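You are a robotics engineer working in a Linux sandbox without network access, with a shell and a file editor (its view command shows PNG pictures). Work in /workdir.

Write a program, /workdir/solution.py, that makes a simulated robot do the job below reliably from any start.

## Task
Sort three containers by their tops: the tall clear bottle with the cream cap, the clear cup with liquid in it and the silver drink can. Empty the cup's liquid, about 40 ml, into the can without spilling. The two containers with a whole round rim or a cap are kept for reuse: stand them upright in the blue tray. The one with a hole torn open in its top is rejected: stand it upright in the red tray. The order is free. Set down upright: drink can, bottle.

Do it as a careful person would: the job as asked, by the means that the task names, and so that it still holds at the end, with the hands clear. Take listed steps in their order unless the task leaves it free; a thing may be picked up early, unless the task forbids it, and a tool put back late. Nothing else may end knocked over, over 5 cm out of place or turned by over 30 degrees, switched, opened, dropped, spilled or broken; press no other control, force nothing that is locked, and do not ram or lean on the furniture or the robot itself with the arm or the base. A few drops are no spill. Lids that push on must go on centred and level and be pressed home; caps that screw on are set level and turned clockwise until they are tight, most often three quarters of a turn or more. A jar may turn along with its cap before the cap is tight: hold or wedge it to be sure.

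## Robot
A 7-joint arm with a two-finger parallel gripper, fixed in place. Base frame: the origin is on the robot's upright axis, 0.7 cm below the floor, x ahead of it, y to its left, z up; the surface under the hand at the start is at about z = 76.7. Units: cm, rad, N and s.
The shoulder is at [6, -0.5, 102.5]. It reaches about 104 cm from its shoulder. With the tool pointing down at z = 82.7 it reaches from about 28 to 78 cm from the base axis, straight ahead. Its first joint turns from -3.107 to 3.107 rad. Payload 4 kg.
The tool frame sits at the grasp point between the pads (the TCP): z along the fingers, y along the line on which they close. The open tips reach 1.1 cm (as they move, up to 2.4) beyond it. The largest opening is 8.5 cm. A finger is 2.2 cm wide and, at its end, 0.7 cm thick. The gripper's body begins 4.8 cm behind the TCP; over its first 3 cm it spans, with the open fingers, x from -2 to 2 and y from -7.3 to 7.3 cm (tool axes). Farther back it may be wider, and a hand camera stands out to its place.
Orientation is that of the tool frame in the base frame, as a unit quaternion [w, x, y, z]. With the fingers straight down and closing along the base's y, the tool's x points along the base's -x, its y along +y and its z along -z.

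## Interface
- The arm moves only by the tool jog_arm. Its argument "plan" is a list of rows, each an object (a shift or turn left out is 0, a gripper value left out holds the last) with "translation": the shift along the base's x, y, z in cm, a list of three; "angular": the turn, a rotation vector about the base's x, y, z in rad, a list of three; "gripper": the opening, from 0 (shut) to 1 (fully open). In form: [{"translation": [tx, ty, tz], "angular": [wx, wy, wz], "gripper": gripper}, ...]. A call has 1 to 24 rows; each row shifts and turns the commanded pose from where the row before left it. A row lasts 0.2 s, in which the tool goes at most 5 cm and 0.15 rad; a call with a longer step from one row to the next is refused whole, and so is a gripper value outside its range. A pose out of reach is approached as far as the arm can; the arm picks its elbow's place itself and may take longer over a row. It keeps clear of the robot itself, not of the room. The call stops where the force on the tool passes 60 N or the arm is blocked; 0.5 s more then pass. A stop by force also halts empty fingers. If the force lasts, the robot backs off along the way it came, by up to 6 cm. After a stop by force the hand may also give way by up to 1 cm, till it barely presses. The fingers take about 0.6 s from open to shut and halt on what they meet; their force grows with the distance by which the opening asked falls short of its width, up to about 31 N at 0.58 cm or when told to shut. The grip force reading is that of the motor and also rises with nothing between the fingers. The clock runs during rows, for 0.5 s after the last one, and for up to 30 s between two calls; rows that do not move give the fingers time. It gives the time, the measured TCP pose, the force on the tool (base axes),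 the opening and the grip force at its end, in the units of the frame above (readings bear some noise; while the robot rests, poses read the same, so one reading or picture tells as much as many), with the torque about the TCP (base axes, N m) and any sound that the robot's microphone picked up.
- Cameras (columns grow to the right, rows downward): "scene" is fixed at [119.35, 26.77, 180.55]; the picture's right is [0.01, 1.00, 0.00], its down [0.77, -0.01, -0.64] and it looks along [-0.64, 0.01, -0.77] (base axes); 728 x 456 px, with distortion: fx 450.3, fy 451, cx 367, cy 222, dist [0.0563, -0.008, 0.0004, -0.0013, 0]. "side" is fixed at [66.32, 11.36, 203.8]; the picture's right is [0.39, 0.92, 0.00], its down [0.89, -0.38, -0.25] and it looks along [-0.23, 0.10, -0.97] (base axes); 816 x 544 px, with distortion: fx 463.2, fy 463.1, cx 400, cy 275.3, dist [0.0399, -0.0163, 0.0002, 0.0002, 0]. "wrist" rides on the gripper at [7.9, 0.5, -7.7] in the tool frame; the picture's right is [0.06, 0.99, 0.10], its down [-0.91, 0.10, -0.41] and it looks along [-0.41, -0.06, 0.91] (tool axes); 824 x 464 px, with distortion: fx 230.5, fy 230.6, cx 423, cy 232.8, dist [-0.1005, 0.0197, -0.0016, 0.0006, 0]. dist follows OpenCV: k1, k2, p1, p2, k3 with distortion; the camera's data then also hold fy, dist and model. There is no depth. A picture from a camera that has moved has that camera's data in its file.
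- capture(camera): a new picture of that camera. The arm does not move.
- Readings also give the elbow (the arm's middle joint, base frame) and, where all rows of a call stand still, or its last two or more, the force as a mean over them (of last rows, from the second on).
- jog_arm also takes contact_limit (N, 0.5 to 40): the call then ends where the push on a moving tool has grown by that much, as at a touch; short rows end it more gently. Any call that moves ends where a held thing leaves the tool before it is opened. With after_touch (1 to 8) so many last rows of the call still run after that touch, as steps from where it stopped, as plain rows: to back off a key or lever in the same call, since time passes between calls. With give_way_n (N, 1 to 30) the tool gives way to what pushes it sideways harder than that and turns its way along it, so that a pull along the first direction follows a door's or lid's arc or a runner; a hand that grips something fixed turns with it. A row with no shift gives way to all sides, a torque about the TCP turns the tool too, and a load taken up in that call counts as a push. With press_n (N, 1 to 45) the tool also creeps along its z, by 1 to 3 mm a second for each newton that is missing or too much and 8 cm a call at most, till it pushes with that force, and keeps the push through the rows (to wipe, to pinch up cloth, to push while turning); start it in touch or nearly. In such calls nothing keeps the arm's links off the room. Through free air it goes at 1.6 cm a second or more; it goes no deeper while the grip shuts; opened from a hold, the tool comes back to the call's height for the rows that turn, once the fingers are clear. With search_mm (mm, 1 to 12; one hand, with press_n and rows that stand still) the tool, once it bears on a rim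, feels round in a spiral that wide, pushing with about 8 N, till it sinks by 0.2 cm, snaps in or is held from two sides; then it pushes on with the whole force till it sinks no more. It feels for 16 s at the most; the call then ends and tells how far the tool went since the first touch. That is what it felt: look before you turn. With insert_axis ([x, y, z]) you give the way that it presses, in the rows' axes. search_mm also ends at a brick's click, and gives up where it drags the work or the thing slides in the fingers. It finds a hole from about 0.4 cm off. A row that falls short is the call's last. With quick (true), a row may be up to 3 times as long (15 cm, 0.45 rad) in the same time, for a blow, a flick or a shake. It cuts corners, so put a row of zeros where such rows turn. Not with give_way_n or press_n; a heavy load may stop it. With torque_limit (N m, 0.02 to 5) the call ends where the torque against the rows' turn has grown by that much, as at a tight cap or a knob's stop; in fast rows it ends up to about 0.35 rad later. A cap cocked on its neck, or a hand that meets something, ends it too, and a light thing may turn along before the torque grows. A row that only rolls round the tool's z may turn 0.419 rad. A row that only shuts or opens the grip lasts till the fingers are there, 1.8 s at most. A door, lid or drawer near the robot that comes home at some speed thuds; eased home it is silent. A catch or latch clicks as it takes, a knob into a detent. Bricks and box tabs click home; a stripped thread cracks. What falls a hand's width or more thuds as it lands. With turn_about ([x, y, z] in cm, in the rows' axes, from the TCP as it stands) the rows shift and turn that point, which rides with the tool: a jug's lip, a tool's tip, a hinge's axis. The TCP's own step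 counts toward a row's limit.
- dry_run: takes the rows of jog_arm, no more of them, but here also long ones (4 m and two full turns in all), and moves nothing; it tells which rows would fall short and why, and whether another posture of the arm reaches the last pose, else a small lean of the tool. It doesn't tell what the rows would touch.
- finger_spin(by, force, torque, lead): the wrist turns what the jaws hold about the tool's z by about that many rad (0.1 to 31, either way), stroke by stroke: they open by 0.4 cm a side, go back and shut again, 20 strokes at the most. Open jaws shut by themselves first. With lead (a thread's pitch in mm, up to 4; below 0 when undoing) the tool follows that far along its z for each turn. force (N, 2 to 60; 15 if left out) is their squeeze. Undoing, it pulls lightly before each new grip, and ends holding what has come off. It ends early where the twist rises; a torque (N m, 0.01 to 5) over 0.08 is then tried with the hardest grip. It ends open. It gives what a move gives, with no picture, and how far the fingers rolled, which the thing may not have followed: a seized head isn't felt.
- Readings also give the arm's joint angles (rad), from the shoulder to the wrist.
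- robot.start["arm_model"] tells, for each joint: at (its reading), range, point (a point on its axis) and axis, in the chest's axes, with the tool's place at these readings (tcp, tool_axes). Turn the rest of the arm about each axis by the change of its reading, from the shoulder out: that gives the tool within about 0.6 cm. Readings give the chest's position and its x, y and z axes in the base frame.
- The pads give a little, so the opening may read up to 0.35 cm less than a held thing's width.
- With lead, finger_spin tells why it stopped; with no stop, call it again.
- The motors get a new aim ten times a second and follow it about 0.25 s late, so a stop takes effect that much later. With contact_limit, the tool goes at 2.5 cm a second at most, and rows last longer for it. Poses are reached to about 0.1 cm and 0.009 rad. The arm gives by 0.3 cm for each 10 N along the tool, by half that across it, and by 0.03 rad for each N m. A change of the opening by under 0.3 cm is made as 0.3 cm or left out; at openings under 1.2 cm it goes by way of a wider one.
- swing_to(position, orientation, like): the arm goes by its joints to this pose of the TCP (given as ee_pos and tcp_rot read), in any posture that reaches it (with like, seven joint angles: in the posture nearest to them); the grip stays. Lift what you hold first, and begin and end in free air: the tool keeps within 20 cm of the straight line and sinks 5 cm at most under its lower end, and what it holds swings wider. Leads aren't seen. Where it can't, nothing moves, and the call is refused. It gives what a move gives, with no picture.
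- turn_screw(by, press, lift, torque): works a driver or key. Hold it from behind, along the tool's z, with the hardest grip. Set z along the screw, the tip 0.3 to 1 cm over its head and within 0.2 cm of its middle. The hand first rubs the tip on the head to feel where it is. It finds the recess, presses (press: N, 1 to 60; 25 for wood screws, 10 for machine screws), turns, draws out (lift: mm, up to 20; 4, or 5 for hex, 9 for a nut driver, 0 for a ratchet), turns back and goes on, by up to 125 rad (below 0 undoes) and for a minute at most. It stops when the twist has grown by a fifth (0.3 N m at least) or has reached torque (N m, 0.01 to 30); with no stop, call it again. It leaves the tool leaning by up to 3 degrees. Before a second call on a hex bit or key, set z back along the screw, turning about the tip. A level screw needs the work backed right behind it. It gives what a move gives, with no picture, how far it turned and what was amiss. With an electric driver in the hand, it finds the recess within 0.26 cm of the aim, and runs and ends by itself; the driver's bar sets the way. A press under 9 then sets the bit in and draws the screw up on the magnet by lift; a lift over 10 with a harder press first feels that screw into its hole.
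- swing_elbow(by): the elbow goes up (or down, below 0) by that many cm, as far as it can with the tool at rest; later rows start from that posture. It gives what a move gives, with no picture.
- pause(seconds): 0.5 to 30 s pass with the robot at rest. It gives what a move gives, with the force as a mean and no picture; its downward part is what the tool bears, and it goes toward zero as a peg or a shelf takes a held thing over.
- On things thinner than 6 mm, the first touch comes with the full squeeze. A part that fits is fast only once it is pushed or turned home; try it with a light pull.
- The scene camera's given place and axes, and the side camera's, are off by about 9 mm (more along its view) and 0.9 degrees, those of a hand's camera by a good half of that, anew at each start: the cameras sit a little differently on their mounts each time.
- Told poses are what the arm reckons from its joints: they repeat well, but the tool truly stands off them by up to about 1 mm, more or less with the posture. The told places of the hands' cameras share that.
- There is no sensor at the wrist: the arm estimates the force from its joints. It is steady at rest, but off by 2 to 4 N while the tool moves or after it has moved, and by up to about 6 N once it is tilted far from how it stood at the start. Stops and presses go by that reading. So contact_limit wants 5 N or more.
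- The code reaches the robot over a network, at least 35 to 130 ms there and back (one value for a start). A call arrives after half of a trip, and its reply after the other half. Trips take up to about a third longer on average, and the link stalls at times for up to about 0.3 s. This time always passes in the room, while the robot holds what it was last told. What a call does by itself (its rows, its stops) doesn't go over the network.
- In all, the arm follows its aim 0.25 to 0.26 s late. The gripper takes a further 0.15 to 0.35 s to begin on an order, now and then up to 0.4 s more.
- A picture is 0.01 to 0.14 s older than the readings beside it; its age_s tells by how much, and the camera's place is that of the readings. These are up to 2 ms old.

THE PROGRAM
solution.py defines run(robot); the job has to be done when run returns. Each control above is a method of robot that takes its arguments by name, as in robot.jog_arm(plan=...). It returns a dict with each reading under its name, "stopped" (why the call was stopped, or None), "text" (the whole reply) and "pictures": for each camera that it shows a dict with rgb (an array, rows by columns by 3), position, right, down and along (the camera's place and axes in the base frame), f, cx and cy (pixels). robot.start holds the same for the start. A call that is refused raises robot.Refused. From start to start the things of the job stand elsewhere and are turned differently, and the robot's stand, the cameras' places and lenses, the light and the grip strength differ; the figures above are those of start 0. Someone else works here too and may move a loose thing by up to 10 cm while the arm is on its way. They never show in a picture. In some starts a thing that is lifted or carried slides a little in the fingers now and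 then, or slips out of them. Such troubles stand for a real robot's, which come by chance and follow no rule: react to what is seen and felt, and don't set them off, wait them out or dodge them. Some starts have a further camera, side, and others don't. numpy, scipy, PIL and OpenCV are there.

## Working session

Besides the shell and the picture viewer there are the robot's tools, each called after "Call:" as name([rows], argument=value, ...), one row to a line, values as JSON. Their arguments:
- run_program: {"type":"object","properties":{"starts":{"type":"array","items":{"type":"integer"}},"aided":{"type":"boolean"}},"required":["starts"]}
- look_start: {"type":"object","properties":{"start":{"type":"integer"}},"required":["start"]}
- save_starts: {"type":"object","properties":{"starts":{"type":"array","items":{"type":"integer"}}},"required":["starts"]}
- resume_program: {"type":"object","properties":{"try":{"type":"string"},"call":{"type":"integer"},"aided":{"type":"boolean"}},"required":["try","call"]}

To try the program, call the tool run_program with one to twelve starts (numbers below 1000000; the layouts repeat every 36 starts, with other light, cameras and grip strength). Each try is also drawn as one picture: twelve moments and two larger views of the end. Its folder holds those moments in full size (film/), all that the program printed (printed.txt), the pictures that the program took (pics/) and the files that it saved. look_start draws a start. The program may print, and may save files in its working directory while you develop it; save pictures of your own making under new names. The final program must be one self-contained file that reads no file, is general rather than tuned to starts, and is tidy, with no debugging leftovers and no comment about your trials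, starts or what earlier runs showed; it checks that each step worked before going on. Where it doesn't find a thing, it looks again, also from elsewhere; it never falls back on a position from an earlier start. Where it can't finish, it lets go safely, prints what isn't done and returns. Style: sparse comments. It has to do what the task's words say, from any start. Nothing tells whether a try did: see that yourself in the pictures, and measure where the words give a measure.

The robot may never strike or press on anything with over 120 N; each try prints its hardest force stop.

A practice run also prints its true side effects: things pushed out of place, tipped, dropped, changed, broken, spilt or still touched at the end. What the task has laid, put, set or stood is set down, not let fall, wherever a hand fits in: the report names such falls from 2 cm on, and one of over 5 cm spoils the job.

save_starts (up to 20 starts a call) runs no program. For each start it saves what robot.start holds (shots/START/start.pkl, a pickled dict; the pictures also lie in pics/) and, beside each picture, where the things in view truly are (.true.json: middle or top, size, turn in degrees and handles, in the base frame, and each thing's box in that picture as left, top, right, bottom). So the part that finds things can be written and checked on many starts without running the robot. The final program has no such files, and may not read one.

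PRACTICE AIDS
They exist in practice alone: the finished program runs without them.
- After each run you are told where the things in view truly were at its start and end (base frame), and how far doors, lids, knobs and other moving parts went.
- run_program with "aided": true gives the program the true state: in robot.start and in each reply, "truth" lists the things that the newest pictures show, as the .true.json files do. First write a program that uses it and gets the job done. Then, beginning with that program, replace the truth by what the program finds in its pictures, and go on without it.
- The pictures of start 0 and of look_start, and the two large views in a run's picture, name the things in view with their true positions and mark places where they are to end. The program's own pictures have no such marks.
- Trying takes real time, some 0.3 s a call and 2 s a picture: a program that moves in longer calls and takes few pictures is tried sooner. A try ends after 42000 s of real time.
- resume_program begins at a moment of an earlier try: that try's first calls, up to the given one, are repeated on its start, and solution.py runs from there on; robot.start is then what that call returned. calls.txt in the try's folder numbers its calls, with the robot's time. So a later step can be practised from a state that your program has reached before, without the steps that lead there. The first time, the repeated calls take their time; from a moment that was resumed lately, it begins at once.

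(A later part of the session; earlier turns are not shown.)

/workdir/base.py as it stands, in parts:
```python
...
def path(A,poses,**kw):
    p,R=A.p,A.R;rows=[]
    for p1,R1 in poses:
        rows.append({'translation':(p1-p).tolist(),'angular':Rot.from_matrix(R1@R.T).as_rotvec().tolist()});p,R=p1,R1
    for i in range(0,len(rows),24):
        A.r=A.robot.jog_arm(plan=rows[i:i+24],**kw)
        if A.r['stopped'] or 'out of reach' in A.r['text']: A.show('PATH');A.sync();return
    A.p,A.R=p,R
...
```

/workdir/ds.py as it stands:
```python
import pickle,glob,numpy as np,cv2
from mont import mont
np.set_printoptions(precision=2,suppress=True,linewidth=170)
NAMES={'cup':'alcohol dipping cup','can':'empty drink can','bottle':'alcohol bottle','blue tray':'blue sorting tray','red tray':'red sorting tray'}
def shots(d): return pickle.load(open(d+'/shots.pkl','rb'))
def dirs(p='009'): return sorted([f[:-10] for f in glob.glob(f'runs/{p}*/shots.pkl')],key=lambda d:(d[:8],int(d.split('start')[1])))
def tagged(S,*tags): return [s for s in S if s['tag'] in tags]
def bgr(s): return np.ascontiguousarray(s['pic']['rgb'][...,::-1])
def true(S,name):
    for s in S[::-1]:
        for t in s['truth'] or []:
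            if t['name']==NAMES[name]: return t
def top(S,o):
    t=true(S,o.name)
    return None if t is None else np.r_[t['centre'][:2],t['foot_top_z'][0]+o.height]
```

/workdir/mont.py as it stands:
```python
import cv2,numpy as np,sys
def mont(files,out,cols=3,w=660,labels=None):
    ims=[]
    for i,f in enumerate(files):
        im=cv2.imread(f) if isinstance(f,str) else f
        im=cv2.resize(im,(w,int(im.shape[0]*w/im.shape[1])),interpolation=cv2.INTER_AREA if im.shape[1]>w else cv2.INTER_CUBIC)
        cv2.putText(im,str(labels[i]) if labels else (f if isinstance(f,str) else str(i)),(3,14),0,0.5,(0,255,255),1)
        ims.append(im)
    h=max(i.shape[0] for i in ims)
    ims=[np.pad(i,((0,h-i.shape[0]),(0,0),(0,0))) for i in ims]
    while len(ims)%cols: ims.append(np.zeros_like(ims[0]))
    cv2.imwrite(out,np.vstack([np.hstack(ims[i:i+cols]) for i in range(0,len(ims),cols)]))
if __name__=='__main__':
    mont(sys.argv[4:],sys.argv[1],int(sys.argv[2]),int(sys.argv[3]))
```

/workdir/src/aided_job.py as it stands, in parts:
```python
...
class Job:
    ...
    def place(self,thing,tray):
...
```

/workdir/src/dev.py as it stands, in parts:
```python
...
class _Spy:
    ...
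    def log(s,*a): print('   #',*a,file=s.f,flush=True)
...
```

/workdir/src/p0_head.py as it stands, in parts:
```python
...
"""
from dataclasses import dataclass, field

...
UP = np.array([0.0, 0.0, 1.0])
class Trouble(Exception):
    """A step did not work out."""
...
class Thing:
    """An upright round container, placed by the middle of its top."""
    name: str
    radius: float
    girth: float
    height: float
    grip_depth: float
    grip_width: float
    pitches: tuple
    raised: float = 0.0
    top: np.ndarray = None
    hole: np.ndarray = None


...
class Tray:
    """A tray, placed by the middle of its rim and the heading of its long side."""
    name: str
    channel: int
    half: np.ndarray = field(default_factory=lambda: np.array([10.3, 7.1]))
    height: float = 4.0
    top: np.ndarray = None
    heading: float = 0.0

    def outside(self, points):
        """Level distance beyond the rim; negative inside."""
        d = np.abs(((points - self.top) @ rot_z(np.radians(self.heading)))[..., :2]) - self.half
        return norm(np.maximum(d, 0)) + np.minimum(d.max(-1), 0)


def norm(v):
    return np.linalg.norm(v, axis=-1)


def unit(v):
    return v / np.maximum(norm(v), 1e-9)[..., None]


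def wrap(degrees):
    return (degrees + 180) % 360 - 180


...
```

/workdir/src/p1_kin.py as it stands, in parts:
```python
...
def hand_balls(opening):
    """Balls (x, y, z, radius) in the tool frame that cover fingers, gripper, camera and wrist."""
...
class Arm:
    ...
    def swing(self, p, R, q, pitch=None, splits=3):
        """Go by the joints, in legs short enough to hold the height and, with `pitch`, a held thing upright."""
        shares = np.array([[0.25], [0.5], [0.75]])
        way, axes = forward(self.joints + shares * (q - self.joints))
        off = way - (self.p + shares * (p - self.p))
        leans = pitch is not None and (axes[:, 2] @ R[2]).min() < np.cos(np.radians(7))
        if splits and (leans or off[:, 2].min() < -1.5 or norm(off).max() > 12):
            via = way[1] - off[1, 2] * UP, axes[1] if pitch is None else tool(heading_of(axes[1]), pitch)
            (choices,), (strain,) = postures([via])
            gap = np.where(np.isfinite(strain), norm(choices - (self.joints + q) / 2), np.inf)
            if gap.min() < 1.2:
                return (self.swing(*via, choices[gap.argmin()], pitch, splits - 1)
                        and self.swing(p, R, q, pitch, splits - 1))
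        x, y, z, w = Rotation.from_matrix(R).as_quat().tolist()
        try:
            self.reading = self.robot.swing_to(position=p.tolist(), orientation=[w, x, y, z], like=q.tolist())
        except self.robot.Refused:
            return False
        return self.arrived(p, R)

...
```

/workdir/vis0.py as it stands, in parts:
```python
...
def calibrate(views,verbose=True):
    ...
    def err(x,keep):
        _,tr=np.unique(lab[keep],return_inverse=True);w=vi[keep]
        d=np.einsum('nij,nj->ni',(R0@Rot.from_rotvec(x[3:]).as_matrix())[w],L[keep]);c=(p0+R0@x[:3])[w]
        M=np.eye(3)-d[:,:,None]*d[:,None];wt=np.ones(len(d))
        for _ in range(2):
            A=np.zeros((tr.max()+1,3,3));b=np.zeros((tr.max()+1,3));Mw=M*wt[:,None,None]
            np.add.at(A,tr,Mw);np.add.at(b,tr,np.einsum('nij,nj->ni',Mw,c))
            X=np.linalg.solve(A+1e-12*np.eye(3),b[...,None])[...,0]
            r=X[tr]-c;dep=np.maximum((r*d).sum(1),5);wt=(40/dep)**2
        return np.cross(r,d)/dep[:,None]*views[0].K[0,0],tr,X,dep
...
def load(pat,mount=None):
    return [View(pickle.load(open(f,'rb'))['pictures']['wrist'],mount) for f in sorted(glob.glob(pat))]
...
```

View /workdir/v/a.png

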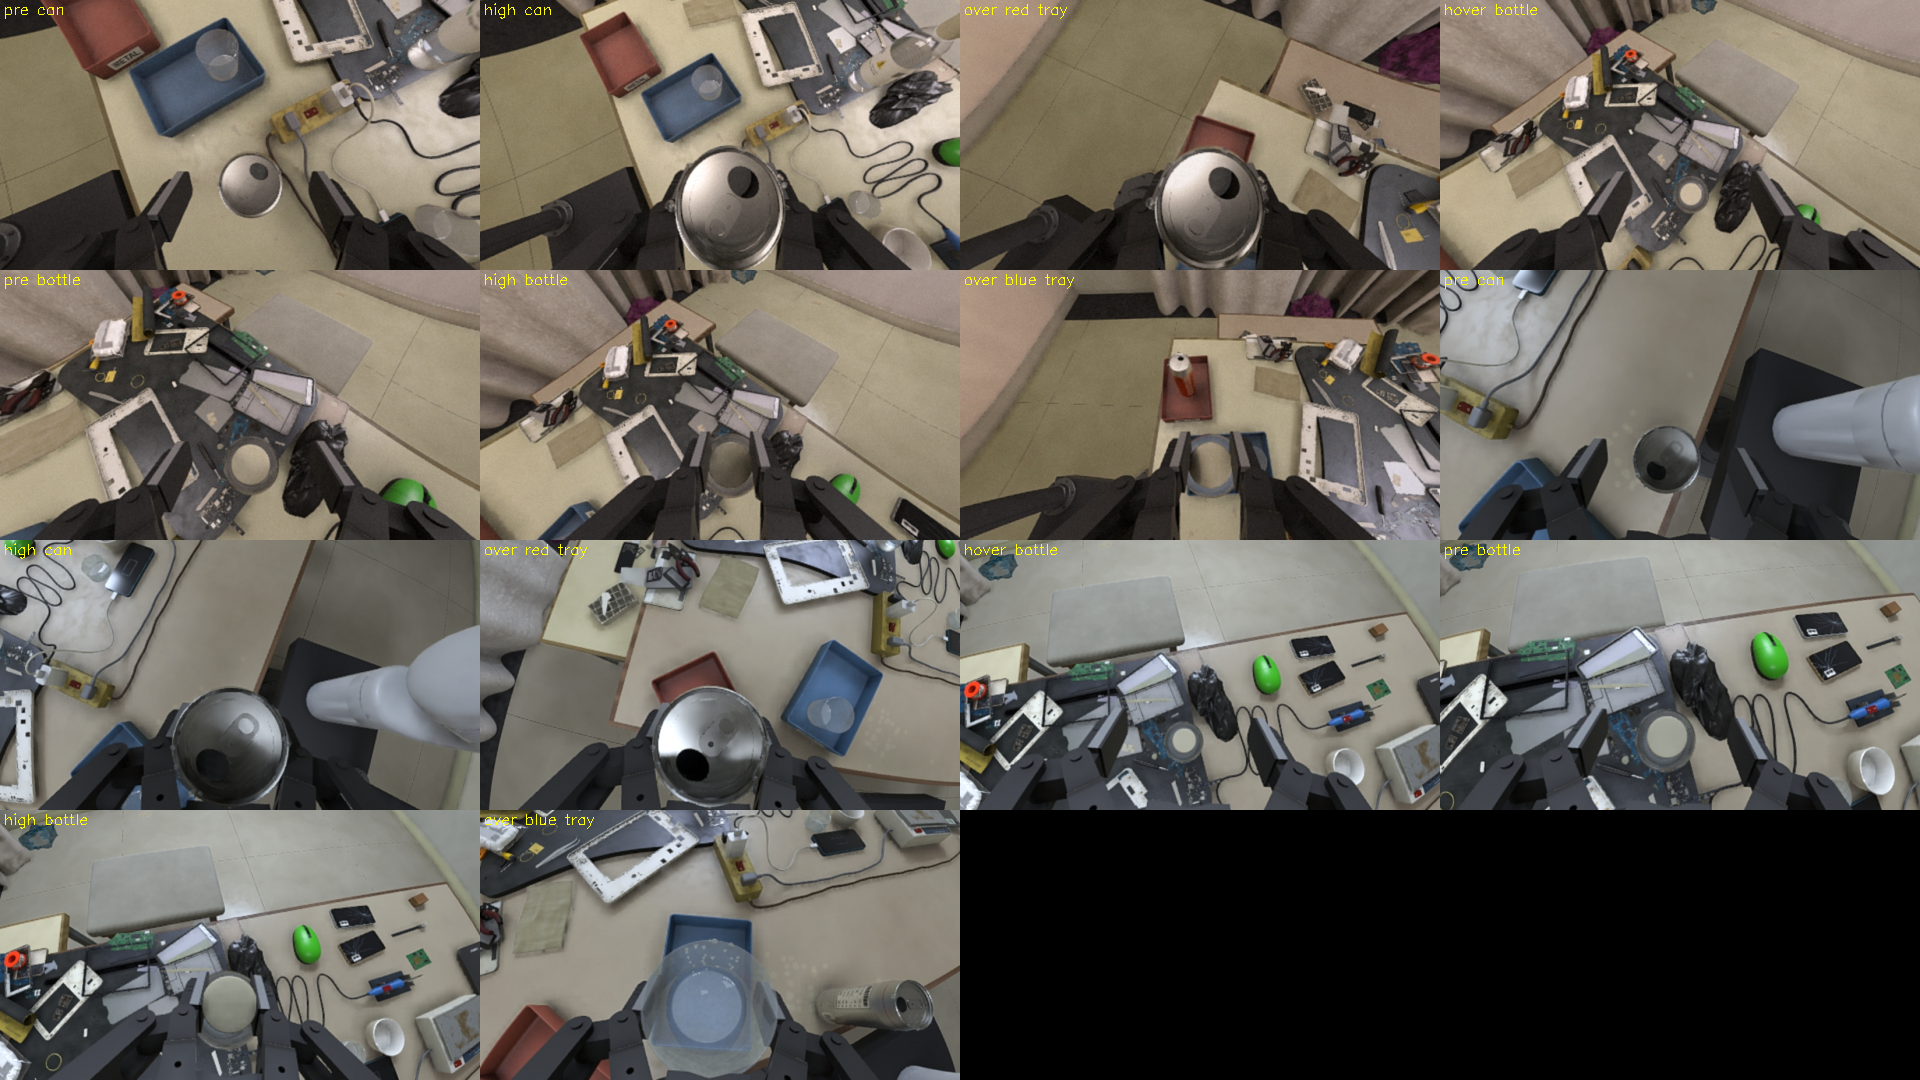

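```bash
cd /workdir && cat > src/p2_vis.py <<'E'

# ---------------------------------------------------------------- the hand camera

class View:
    """A picture of the hand camera; `hand` covers the robot in it, `mount` corrects the camera's told place."""

    def __init__(self, picture, hand, mount):
        self.picture, self.hand = picture, hand
        self.rgb = np.ascontiguousarray(picture["rgb"], np.uint8)
        self.f = picture["f"]
        self.lens = np.array([[self.f, 0, picture["cx"]], [0, picture.get("fy", self.f), picture["cy"]], [0, 0, 1]])
        self.dist = np.array(picture.get("dist", np.zeros(5)), float)
        told = Rotation.from_matrix(np.column_stack([picture[k] for k in ("right", "down", "along")]))
        self.p = picture["position"] + told.apply(mount[:3])
        self.R = (told * Rotation.from_rotvec(mount[3:])).as_matrix()
        self.lab = cv2.cvtColor(self.rgb.astype(np.float32) / 255, cv2.COLOR_RGB2Lab) * np.float32([1, 1.5, 1.5])
        rows, columns = self.rgb.shape[:2]
        self.fan = self.rays(np.stack(np.meshgrid(np.arange(1.5, columns, 4), np.arange(1.5, rows, 4)), -1))

    def rays(self, pixels):
        flat = cv2.undistortPointsIter(np.array(pixels, float).reshape(-1, 1, 2), self.lens, self.dist,
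                                       None, None, (3, 40, 1e-8))[:, 0]
        return (unit(np.c_[flat, np.ones(len(flat))]) @ self.R.T).reshape(np.shape(pixels)[:-1] + (3,))

    def project(self, points):
        local = (points - self.p) @ self.R
        x, y = np.moveaxis(local[..., :2] / np.maximum(local[..., 2:], 1e-3), -1, 0)
        k1, k2, p1, p2, k3 = self.dist
        r = np.minimum(x * x + y * y, (self.fan @ self.R[:, 2]).min() ** -2 - 1)
        gain = 1 + r * (k1 + r * (k2 + r * k3)) + np.clip(2 * (p1 * y + p2 * x), -0.1, 0.1)
        return np.stack([x * gain + p2 * r, y * gain + p1 * r], -1) * np.diag(self.lens)[:2] + self.lens[:2, 2]

    def clear(self, balls=()):
        """1 where neither the hand nor one of `balls` is in the way."""
        balls = np.array([*self.hand, *balls])
        to = balls[:, :3] - self.p
        hidden = (self.fan @ to.T > np.sqrt(np.maximum(norm(to) ** 2 - balls[:, 3] ** 2, 0))).any(-1)
        mask = cv2.resize(np.float32(~hidden), self.rgb.shape[1::-1], interpolation=cv2.INTER_NEAREST)
        return cv2.erode(mask, np.ones((7, 7)), borderValue=0)


def sample(image, pixels):
    pixels = np.clip(pixels, -9, 9999).astype(np.float32)
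    return cv2.remap(image, pixels[..., 0], pixels[..., 1], cv2.INTER_LINEAR)


def blur(image, sigma):
    return cv2.GaussianBlur(image, (0, 0), sigma)


def spread(image, kernel):
    return cv2.filter2D(np.float32(image), -1, np.float32(kernel), borderType=cv2.BORDER_CONSTANT)


def grid(middle, reach, cell):
    steps = cell * np.arange(-int(reach / cell), int(reach / cell) + 1)
    x, y = np.meshgrid(steps, steps)
    return middle + np.stack([x, y, 0 * x], -1)


def calibrate(views):
    """The shift and turn of the camera on its mount that makes the rays to like features meet."""
    sift = cv2.SIFT_create(1500, contrastThreshold=0.02, enable_precise_upscale=True)
    rays, marks = [], []
    for view in views:
        spots, mark = sift.detectAndCompute(cv2.cvtColor(view.rgb, cv2.COLOR_RGB2GRAY), np.uint8(view.clear()))
        rays.append(view.rays([spot.pt for spot in spots]) if len(spots) > 1 else np.zeros((0, 3)))
        marks.append(np.sqrt(mark / mark.sum(1, keepdims=True)) if len(spots) > 1 else None)
    first = np.cumsum([0] + [len(r) for r in rays])
    links = []
    for i, j in combinations([k for k, mark in enumerate(marks) if mark is not None], 2):
        gap = 1 - marks[i] @ marks[j].T
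        own, mate = np.arange(len(gap)), gap.argmin(1)
        best, second = np.partition(gap, 1, axis=1)[:, :2].T
        askew = (unit(np.cross(views[j].p - views[i].p, rays[i])) * rays[j][mate]).sum(1)
        good = (best < 0.6 * second) & (gap.argmin(0)[mate] == own) & (np.abs(askew) < 0.06)
        links += zip(first[i] + own[good], first[j] + mate[good])
    if len(links) < 50:
        raise Trouble("the pictures show too little")
    track = connected_components(coo_matrix((np.ones(len(links)), np.transpose(links)), (first[-1],) * 2), False)[1]
    R = np.repeat([view.R for view in views], np.diff(first), 0)
    p = np.repeat([view.p for view in views], np.diff(first), 0)
    local = np.einsum("nji,nj->ni", R, np.vstack(rays))

    def misses(mount, used):
        which = np.unique(track[used], return_inverse=True)[1]
        along = np.einsum("nij,nj->ni", R[used], Rotation.from_rotvec(mount[3:]).apply(local[used]))
        eye = p[used] + R[used] @ mount[:3]
        depth = np.ones(len(eye))
        for _ in range(2):
            across = (np.eye(3) - along[:, :, None] * along[:, None]) / depth[:, None, None] ** 2
            a, b = np.zeros((which.max() + 1, 3, 3)) + 1e-14 * np.eye(3), np.zeros((which.max() + 1, 3, 1))
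            np.add.at(a, which, across)
            np.add.at(b, which, across @ eye[..., None])
            to = np.linalg.solve(a, b)[which, :, 0] - eye
            depth = np.clip((to * along).sum(1), 5, 150)
        return np.cross(to, along) / depth[:, None] * views[0].f

    mount, used = np.zeros(6), np.bincount(track)[track] > 1
    likely = np.repeat([0.4, 0.01], 3)
    for limit in (12, 3, 1.5, 1):
        used &= ~np.isin(track, track[used][norm(misses(mount, used)) > limit])
        mount = least_squares(lambda m: np.r_[misses(m, used).ravel(), 0.3 * m / likely], mount,
                              loss="soft_l1", f_scale=0.3, x_scale=likely).x
    return mount
E
sed -i 's/^from dataclasses import dataclass, field/from dataclasses import dataclass, field, replace\nfrom itertools import combinations/' src/p0_head.py
cat > mk.sh <<'E'
cat src/p0_head.py src/p1_kin.py src/p2_vis.py src/p2b_find.py > lib.py
E
touch src/p2b_find.py; sh mk.sh
cat >> ds.py <<'E'
import os,time
from lib import *
def pose(s):
    w,x,y,z=s['state']['tcp_rot'];return np.array(s['state']['ee_pos']),Rotation.from_quat([x,y,z,w]).as_matrix()
def view(s,mount=np.zeros(6)):
    p,R=pose(s);b=hand_balls(s['state']['grip_width']);b=b[b[:,2]>-8]
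    return View(s['pic'],np.c_[p+b[:,:3]@R.T,b[:,3]+0.25],mount)
def mount_of(d,S):
    f=d+'/mount.npy'
    if not os.path.exists(f): np.save(f,calibrate([view(s) for s in tagged(S,'start','survey')]))
    return np.load(f)
E
python3 - <<'E'
from ds import *
ims=[]
for d in dirs():
    S=shots(d);t=time.time();m=mount_of(d,S);t=time.time()-t
    m2=calibrate([view(s) for s in S if s['tag'] in('start','survey','insA can','insB can','insA cup','hover cup','pre cup','insA bottle','insB bottle','pre bottle')][:22])
    print(d,round(t,1),m[:3],np.degrees(m[3:]),'| diff',(m2-m)[:3],np.degrees((m2-m)[3:]))
    s=tagged(S,'hover can' if len(ims)%2 else 'high bottle')[0];v=view(s,m);im=bgr(s).copy();im[v.clear()==0,2]=160;ims.append(im)
mont(ims[:8],'v/a.png',4,412)
E
```

```text
runs/009_start1 2.1 [-0.06 -0.25  0.27] [-0.53 -0.12  0.59] | diff [-0.04 -0.03  0.  ] [-0.01  0.02 -0.01]
runs/009_start2 2.0 [ 0.74 -0.44 -0.32] [0.5  0.21 0.07] | diff [-0.41 -0.34 -0.09] [-0.34  0.31 -0.03]
runs/009_start3 2.1 [-0.01  0.52  0.46] [ 0.11 -0.02 -0.72] | diff [-0.06 -0.05  0.02] [-0.02  0.04 -0.01]
runs/009_start4 1.7 [-0.17  0.07 -1.3 ] [ 0.3   0.43 -0.04] | diff [-0.04 -0.05 -0.02] [-0.01 -0.01 -0.03]
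runs/009_start5 1.6 [-0.16  0.29 -0.07] [-0.12 -0.04 -0.04] | diff [-0.   -0.02 -0.  ] [-0.01  0.01  0.  ]
runs/009_start7 1.8 [ 0.63  0.13 -1.26] [-0.51  0.26 -0.21] | diff [-0.02 -0.05  0.03] [-0.03  0.01 -0.  ]
runs/009_start8 2.0 [-0.42  0.29 -0.2 ] [-0.31 -0.48  0.21] | diff [ 0.13 -0.15 -0.04] [-0.12 -0.09  0.  ]
runs/009_start13 1.8 [-0.14  0.07  0.48] [ 0.19 -0.12  0.21] | diff [-0.   -0.06  0.04] [-0.04  0.01  0.01]
runs/009_start18 2.4 [ 0.34  0.55 -0.73] [0.83 0.23 0.37] | diff [-0.03 -0.02 -0.03] [ 0.    0.   -0.01]
runs/009_start30 2.0 [ 0.3  -0.04  0.16] [ 0.02  0.28 -0.1 ] | diff [-0.06  0.01  0.1 ] [ 0.03  0.02 -0.02]
runs/009_start36 1.8 [ 0.18 -0.54  0.49] [ 0.15 -0.01 -0.07] | diff [0.02 0.04 0.02] [ 0.06 -0.02 -0.01]
runs/009_start39 1.8 [ 0.1  -0.35  0.63] [-0.   -0.19  0.26] | diff [-0.03 -0.09  0.06] [-0.06  0.02 -0.02]
```

View /workdir/v/a.png

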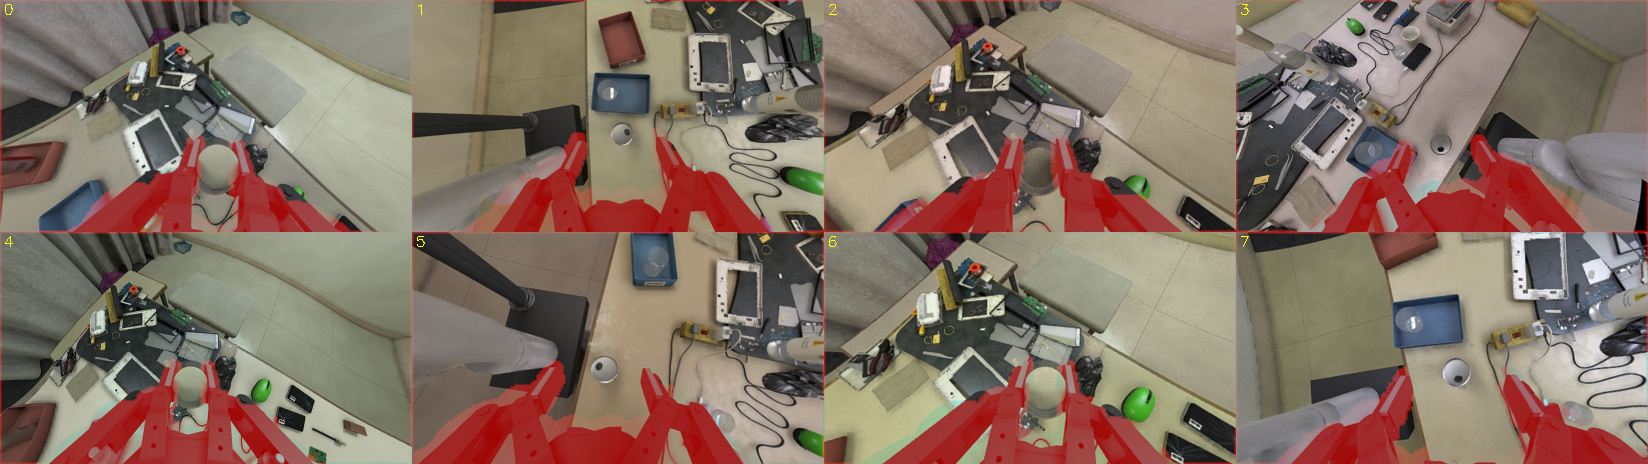

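```bash
cd /workdir && python3 - <<'E'
import re
s=open('src/p2_vis.py').read()
s=s.replace('''    mount, used = np.zeros(6), np.bincount(track)[track] > 1
    likely = np.repeat([0.4, 0.01], 3)
    for limit in (12, 3, 1.5, 1):
        used &= ~np.isin(track, track[used][norm(misses(mount, used)) > limit])
        mount = least_squares(lambda m: np.r_[misses(m, used).ravel(), 0.3 * m / likely], mount,
                              loss="soft_l1", f_scale=0.3, x_scale=likely).x
''','''    mount, linked = np.zeros(6), np.bincount(track)[track] > 1
    likely = np.repeat([0.6, 0.01], 3)
    for limit in (15, 5, 2, 1.2, 1.2):
        used = linked & ~np.isin(track, track[linked][norm(misses(mount, linked)) > limit])
        mount = least_squares(lambda m: np.r_[misses(m, used).ravel(), 0.3 * m / likely], mount,
                              loss="soft_l1", f_scale=limit / 4, x_scale=likely).x
''')
open('src/p2_vis.py','w').write(s)
E
sh mk.sh; sed -i 's/^    return mount$/        if limit in(15,1.2):print(limit,linked.sum(),used.sum(),np.median(norm(misses(mount,used))).round(2),mount[:3],np.degrees(mount[3:]),np.add.reduceat(used,first[:-1]))\n    return mount/' lib.py; python3 - <<'E'
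from ds import *
for d in ('runs/009_start2','runs/009_start8'):
    S=shots(d)
    calibrate([view(s) for s in tagged(S,'start','survey')]);print()
    calibrate([view(s) for s in tagged(S,'survey')]);print()
    m2=calibrate([view(s) for s in S if s['tag'] in('start','survey','insA can','insB can','insA cup','hover cup','pre cup','insA bottle','insB bottle','pre bottle')][:22]);print()
E
```

```text
15 3043 2797 0.41 [ 0.67 -0.31 -0.05] [0.56 0.24 0.  ] [175 206 156 303 404 182 272 321 305 286  92  95]
1.2 3043 2224 0.29 [ 0.74 -0.45 -0.34] [0.5  0.22 0.06] [133 157 120 233 338 151 219 266 242 225  71  69]
1.2 3043 2220 0.29 [ 0.74 -0.45 -0.34] [0.5  0.21 0.06] [133 157 120 233 338 151 218 265 241 224  71  69]

15 2759 2530 0.29 [ 0.57 -0.85 -0.43] [0.08 0.3  0.03] [202 149 279 382 176 267 320 288 282  92  93]
1.2 2759 2071 0.19 [ 0.45 -0.76 -0.37] [0.16 0.44 0.02] [160 116 219 322 149 225 271 235 233  71  70]
1.2 2759 2075 0.19 [ 0.39 -0.74 -0.42] [0.18 0.47 0.04] [159 116 220 322 149 225 271 237 234  72  70]

15 8803 7907 0.38 [ 0.56 -0.4   0.14] [0.53 0.34 0.01] [222 270 186 378 463 212 304 410 464 324  95 101 686 590 220 296 107 657 587 442 490 403]
1.2 8803 6158 0.19 [ 0.34 -0.79 -0.41] [0.15 0.51 0.04] [146 187 134 261 354 168 244 332 370 242  72  73 567 474 150 198  60 541 470 357 411 347]
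1.2 8803 6163 0.19 [ 0.32 -0.79 -0.41] [0.15 0.52 0.04] [146 186 134 261 354 169 244 331 371 241  72  73 568 475 150 199  60 541 470 359 412 347]

15 1659 1535 0.46 [-0.44 -0.2  -0.17] [-0.79 -0.46  0.15] [117  40  82 169 237  80 205 226 149 161  42  27]
1.2 1659 1191 0.25 [-0.42  0.3  -0.19] [-0.31 -0.48  0.21] [ 90  17  57 123 194  60 176 198 114 113  29  20]
1.2 1659 1189 0.25 [-0.42  0.3  -0.19] [-0.31 -0.48  0.21] [ 90  17  57 123 194  60 175 197 114 113  29  20]

15 1459 1352 0.46 [-0.44 -0.24 -0.24] [-0.83 -0.44  0.17] [ 39  76 167 209  70 197 217 148 159  42  28]
1.2 1459 1065 0.24 [-0.41  0.33 -0.16] [-0.28 -0.48  0.22] [ 16  52 126 174  54 172 194 115 112  29  21]
1.2 1459 1065 0.24 [-0.41  0.33 -0.16] [-0.28 -0.48  0.22] [ 16  52 126 174  54 172 194 115 112  29  21]

15 5293 4634 0.47 [-0.42  0.13  0.04] [-0.43 -0.38  0.15] [132  71 106 229 260  99 221 369 227 173  38  29 404 263  68 165  51 397 240 373 400 319]
1.2 5293 3346 0.26 [-0.31  0.13 -0.24] [-0.45 -0.55  0.22] [ 95  33  61 150 192  63 169 308 173 111  24  20 306 172  24  79  15 299 157 298 329 268]
1.2 5293 3333 0.26 [-0.31  0.13 -0.25] [-0.45 -0.55  0.22] [ 95  33  61 150 190  63 169 307 171 112  25  20 306 172  23  76  14 299 157 296 329 265]
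```

```bash
cd /workdir && cat > src/p2b_find.py <<'E'


# ---------------------------------------------------------------- finding things

def tint(view, tray):
    return blur(np.log(view.rgb + np.float32(6)) @ np.float32(tray.colour), 1)


def find_tray(tray, views, middle, reach, balls=()):
    """The tray as found within `reach` of `middle`, or None."""
    cell = 0.5
    points = grid(middle, reach + 16, cell)
    layers = [(view, tint(view, tray), view.clear(balls)) for view in views]
    total = count = 0
    for view, colour, clear in layers:
        pixels = view.project(points)
        count = count + sample(clear, pixels)
        total = total + sample(clear * np.minimum(colour, 0.6), pixels)
    seen, mean = np.minimum(count, 1), total / np.maximum(count, 1)
    near = norm(points - middle) <= reach
    best = (0, None)
    for heading in range(0, 180, 6):
        beyond = replace(tray, top=np.zeros(3), heading=heading).outside(grid(0, 16, cell))
        zones = beyond < -0.3, (beyond > 0.5) & (beyond < 3.5)
        areas = [np.maximum(spread(seen, zone), 1) for zone in zones]
        inner, outer = (spread(mean, zone) / area for zone, area in zip(zones, areas))
        score = near * (inner - outer) / np.sqrt(1 / areas[0] + 1 / areas[1])
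        at = np.unravel_index(score.argmax(), score.shape)
        if score[at] > best[0] and inner[at] - outer[at] > 0.18 and areas[0][at] > 0.5 * zones[0].sum():
            best = (score[at], (points[at], heading, 0.45 * inner[at] + 0.55 * outer[at]))
    if best[1] is None:
        return None

    top, heading, divide = best[1]
    eyes, rays = [], []
    for view, colour, clear in layers:
        mask = cv2.morphologyEx(np.uint8(colour > divide), cv2.MORPH_OPEN, np.ones((3, 3)))
        edge = (cv2.morphologyEx(mask, cv2.MORPH_GRADIENT, np.ones((3, 3))) * clear).nonzero()
        ray = view.rays(np.vstack([np.transpose(edge[::-1]), [0, 0]]))
        rays.append(ray[ray[:, 2] < -0.3])
        eyes.append(np.tile(view.p, (len(rays[-1]), 1)))
    eyes, rays = np.vstack(eyes), np.vstack(rays)
    placed = lambda x: replace(tray, top=x[:3], heading=x[3], half=x[4:])

    def off_outline(x):
        return np.min([placed(x).outside(eyes + rays * (x[2] - down - eyes[:, 2:]) / rays[:, 2:]) + 0.1 * down
                       for down in np.linspace(0, tray.height, 4)], 0)

    x = first = np.r_[top, heading, tray.half]
    slack = np.array([3, 3, 1.5, 10, 0.3, 0.3] if len(views) > 2 else [3, 3, 0.01, 10, 0.01, 0.01])
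    for limit in (2.0, 0.6):
        close = np.abs(off_outline(x)) < limit
        eyes, rays = eyes[close], rays[close]
        x = least_squares(lambda x: np.r_[soften(off_outline(x), limit / 4), (x - first) / slack], x).x
    return placed(x) if len(rays) > 100 else None


def soften(errors, scale):
    """Residuals whose squares level off beyond `scale`, so that strays count little."""
    return np.sign(errors) * scale * np.sqrt(np.log1p((errors / scale) ** 2))


def ring_map(view, points, radius, cell, clear):
    """For each point, how well edges follow a level ring around it, and how much of that ring is in sight."""
    pixels = view.project(points)
    fine = cell * view.f / max(view.p[2] - points[0, 0, 2], 5)
    patch = blur(sample(blur(view.lab, max(0.6, 0.4 * fine)), pixels), 0.8)
    seen = sample(clear, pixels)
    slope = cv2.Scharr(patch, -1, 1, 0) / 32 + 1j * cv2.Scharr(patch, -1, 0, 1) / 32
    grain = seen * (slope ** 2).sum(-1) / ((np.abs(slope) ** 2).sum(-1) + SIG)
    x, y, _ = np.moveaxis(grid(0, radius + 3 * cell, cell), -1, 0)
    ring = np.exp(-0.5 * ((np.hypot(x, y) - radius) / (0.7 * cell)) ** 2)
    ring /= ring.sum()
    twice = 2 * np.arctan2(y, x)
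    return spread(grain.real, ring * np.cos(twice)) + spread(grain.imag, ring * np.sin(twice)), spread(seen, ring)

SIG=0.4
def candidates(thing, views, middle, reach, count, balls=()):
    """The likeliest places of the thing's top on the level of `middle`."""
    cell = 0.2 if reach > 20 else 0.12
    points = grid(middle, reach + 4, cell)
    total, weight = 0, 0.25
    for view in views:
        clear = view.clear(balls)
        steep = np.maximum(unit(view.p - points)[..., 2], 0) ** 2
        for down, radius in ((0, thing.radius),) + thing.rings:
            score, seen = ring_map(view, points - down * UP, radius, cell, clear)
            total, weight = total + steep * score, weight + steep * seen
    score = np.where(norm(points - middle) <= reach, total / weight, -1)
    found = []
    for _ in range(count):
        at = np.unravel_index(score.argmax(), score.shape)
        found.append((points[at], score[at]))
        score[norm(points - points[at]) < 2.5] = -1
    return found
E
python3 - <<'E'
s=open('/workdir/src/p0_head.py').read()
s=s.replace("    channel: int\n","    colour: tuple\n").replace("    raised: float = 0.0\n","    rings: tuple = ()\n")
open('/workdir/src/p0_head.py','w').write(s)
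s=open('/workdir/ds.py').read()
s=s.replace("for s in tagged(S,'start','survey')]))","for s in S[1:16]]))")
s+='''
CUP=Thing("cup", 3.45, 3.5, 6.0, 2.4, 6.8, (48, 40, 56),((4.25,2.97),))
CAN=Thing("can", 2.6, 2.9, 14.5, 3.2, 5.7, (58, 35, 45, 72, 88))
BOT=Thing("bottle", 1.6, 3.4, 18.1, 1.2, 3.2, (45, 15, 25, 35, 55, 70))
BLUE,RED=Tray("blue tray",(-1,.5,.5)),Tray("red tray",(1,-1,0))
'''
open('/workdir/ds.py','w').write(s)
E
rm runs/009*/mount.npy; sh mk.sh; cat > t1.py <<'E'
from ds import *
for d in dirs():
    S=shots(d);m=mount_of(d,S);L=tagged(S,'start','survey');V=[view(s,m) for s in L];print(d)
    for tr in(BLUE,RED):
        t=time.time();f=find_tray(tr,V,np.array([30,0,80.]),75)
        print('  ',tr.name,None if f is None else (f.top-top(L,tr),round(wrap(2*(f.heading-true(L,tr.name)['yaw']-90))/2,1),f.half),round(time.time()-t,1))
    for th in(CUP,CAN,BOT):
        t=time.time();T=top(L,th);c=candidates(th,V,np.array([40,-15,T[2]]),78,3)
        print('  ',th.name,[((p-T)[:2].round(1).tolist(),round(float(s),2)) for p,s in c],round(time.time()-t,1))
E
python3 t1.py
```

```text
runs/009_start1
   blue tray (array([ 0.01, -0.07, -0.01]), np.float64(0.4), array([10.44,  7.26])) 1.4
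   red tray (array([-0.01, -0.16,  0.02]), np.float64(-0.2), array([10.44,  7.15])) 1.3
   cup [([0.0, 0.0], 0.54), ([47.8, 27.6], 0.36), ([31.8, -8.2], 0.35)] 4.3
   can [([0.0, -0.1], 0.59), ([-24.0, -11.9], 0.4), ([14.2, -80.5], 0.36)] 2.2
   bottle [([-0.1, -0.2], 0.71), ([-36.9, -85.6], 0.43), ([-38.3, -83.0], 0.37)] 2.3
runs/009_start2
   blue tray (array([-0.01,  0.09, -0.02]), np.float64(0.1), array([10.51,  7.21])) 1.4
   red tray (array([-0.11, -0.01, -0.09]), np.float64(0.6), array([10.38,  7.26])) 1.4
   cup [([-0.1, -0.1], 0.68), ([50.7, 22.1], 0.37), ([31.7, -12.3], 0.34)] 4.1
   can [([-0.1, -0.2], 0.7), ([-22.3, -7.8], 0.35), ([20.1, -19.4], 0.33)] 2.2
   bottle [([-0.1, 0.1], 0.77), ([-42.9, -81.3], 0.37), ([-63.5, 36.9], 0.35)] 2.2
runs/009_start3
   blue tray (array([-0.09,  0.03, -0.03]), np.float64(-0.0), array([10.41,  7.17])) 1.3
   red tray (array([-0.15,  0.1 , -0.18]), np.float64(-0.3), array([10.48,  7.32])) 1.4
   cup [([0.0, -0.0], 0.55), ([41.4, 14.0], 0.36), ([25.6, -13.0], 0.33)] 4.3
   can [([-0.1, -0.1], 0.62), ([-35.3, -11.9], 0.38), ([48.3, -62.9], 0.34)] 2.3
   bottle [([-0.2, 0.0], 0.74), ([-24.0, -25.4], 0.41), ([-19.4, -78.0], 0.4)] 2.3
runs/009_start4
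   blue tray (array([-0.03,  0.08, -0.09]), np.float64(-0.4), array([10.46,  7.22])) 1.4
   red tray (array([-0.03, -0.06, -0.02]), np.float64(-0.3), array([10.46,  7.18])) 1.4
   cup [([0.0, 0.0], 0.69), ([45.4, 25.4], 0.39), ([-7.4, 20.0], 0.33)] 4.3
   can [([0.2, 0.0], 0.62), ([-19.4, -17.0], 0.41), ([-13.2, 32.8], 0.37)] 2.5
   bottle [([-0.1, 0.0], 0.78), ([-70.9, -23.0], 0.41), ([-77.7, -16.8], 0.38)] 2.3
runs/009_start5
   blue tray (array([-0.  , -0.03,  0.  ]), np.float64(-0.2), array([10.43,  7.22])) 1.4
   red tray (array([ 0.01, -0.21,  0.08]), np.float64(-0.0), array([10.42,  7.21])) 1.3
   cup [([0.1, -0.1], 0.71), ([45.3, 24.3], 0.41), ([57.9, -0.9], 0.3)] 4.1
   can [([0.2, 0.2], 0.64), ([7.4, -16.0], 0.31), ([38.4, -25.4], 0.29)] 2.3
   bottle [([0.0, -0.1], 0.75), ([-76.8, -19.1], 0.34), ([-13.8, -26.5], 0.32)] 2.3
runs/009_start7
   blue tray (array([-0.09,  0.02,  0.08]), np.float64(0.5), array([10.39,  7.21])) 1.3
   red tray (array([ 0.07, -0.25,  0.23]), np.float64(0.7), array([10.55,  7.15])) 1.3
   cup [([0.1, 0.1], 0.77), ([48.7, 31.9], 0.4), ([30.7, 6.7], 0.38)] 4.3
   can [([-0.1, 0.0], 0.72), ([-6.1, 46.8], 0.45), ([33.9, -10.8], 0.34)] 2.2
   bottle [([-0.1, -0.1], 0.79), ([-62.5, 30.9], 0.47), ([-63.1, 24.5], 0.44)] 2.3
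runs/009_start8
   blue tray (array([ 0.11,  0.  , -0.14]), np.float64(-0.0), array([10.43,  7.2 ])) 1.4
   red tray (array([ 0.19,  0.04, -0.15]), np.float64(-0.5), array([10.48,  7.31])) 1.4
   cup [([0.0, -0.1], 0.56), ([56.2, 22.7], 0.43), ([40.4, -4.3], 0.33)] 4.3
   can [([0.1, 0.1], 0.65), ([27.7, -24.3], 0.37), ([59.7, -10.3], 0.35)] 2.3
   bottle [([0.0, -0.1], 0.77), ([-67.8, 30.3], 0.42), ([-25.0, -24.9], 0.35)] 2.3
runs/009_start13
   blue tray (array([-0.05, -0.06, -0.01]), np.float64(-0.1), array([10.51,  7.23])) 1.4
   red tray (array([-0.07,  0.09, -0.04]), np.float64(0.2), array([10.51,  7.19])) 1.5
   cup [([-0.1, -0.2], 0.61), ([17.3, -56.8], 0.41), ([-10.3, -42.8], 0.37)] 4.2
   can [([-0.2, -0.1], 0.77), ([-25.8, -17.1], 0.42), ([26.8, -42.1], 0.37)] 2.3
   bottle [([0.1, -0.0], 0.77), ([39.1, -6.2], 0.41), ([-23.1, 23.4], 0.38)] 2.3
runs/009_start18
   blue tray (array([ 0.08, -0.04, -0.17]), np.float64(-0.1), array([10.51,  7.17])) 1.3
   red tray (array([ 0.03, -0.17, -0.16]), np.float64(-0.1), array([10.5 ,  7.24])) 1.3
   cup [([0.0, -0.1], 0.74), ([53.2, 20.7], 0.37), ([35.2, -4.5], 0.33)] 4.0
   can [([0.1, -0.3], 0.74), ([-7.5, -74.3], 0.44), ([35.1, -21.1], 0.4)] 2.3
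   bottle [([0.0, -0.1], 0.76), ([-65.4, 31.1], 0.44), ([-40.6, -83.3], 0.44)] 2.2
runs/009_start30
   blue tray (array([ 0.01, -0.2 ,  0.21]), np.float64(-0.2), array([10.42,  7.1 ])) 1.3
   red tray (array([ 0.  , -0.43,  0.24]), np.float64(-0.1), array([10.52,  7.15])) 1.3
   cup [([0.1, 0.0], 0.56), ([51.1, 22.0], 0.41), ([38.1, -15.8], 0.4)] 4.1
   can [([0.1, 0.0], 0.66), ([33.3, -15.2], 0.34), ([40.3, -22.2], 0.3)] 2.2
   bottle [([-0.1, -0.2], 0.69), ([-78.9, -26.2], 0.36), ([-67.1, 17.2], 0.35)] 2.2
runs/009_start36
   blue tray (array([ 0.02,  0.15, -0.29]), np.float64(-0.4), array([10.49,  7.25])) 1.4
   red tray (array([-0.1 ,  0.06, -0.15]), np.float64(-0.4), array([10.43,  7.34])) 1.3
   cup [([0.0, 0.0], 0.66), ([31.4, -7.6], 0.44), ([47.8, 28.6], 0.4)] 4.1
   can [([0.1, 0.0], 0.65), ([24.7, -71.4], 0.47), ([54.5, 22.0], 0.46)] 2.3
   bottle [([-0.1, 0.0], 0.71), ([-30.5, -81.4], 0.44), ([-38.5, -88.0], 0.42)] 2.2
runs/009_start39
   blue tray (array([-0.09,  0.16, -0.06]), np.float64(-0.1), array([10.42,  7.14])) 1.3
   red tray (array([-0.16,  0.23, -0.09]), np.float64(-0.3), array([10.39,  7.27])) 1.3
   cup [([0.0, -0.0], 0.66), ([41.6, 14.0], 0.36), ([27.2, -22.2], 0.34)] 4.1
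   can [([0.1, 0.1], 0.67), ([-29.1, -9.5], 0.38), ([18.1, -33.9], 0.3)] 2.3
   bottle [([0.0, 0.0], 0.81), ([-73.4, -11.8], 0.33), ([-34.8, -86.2], 0.32)] 2.2
```

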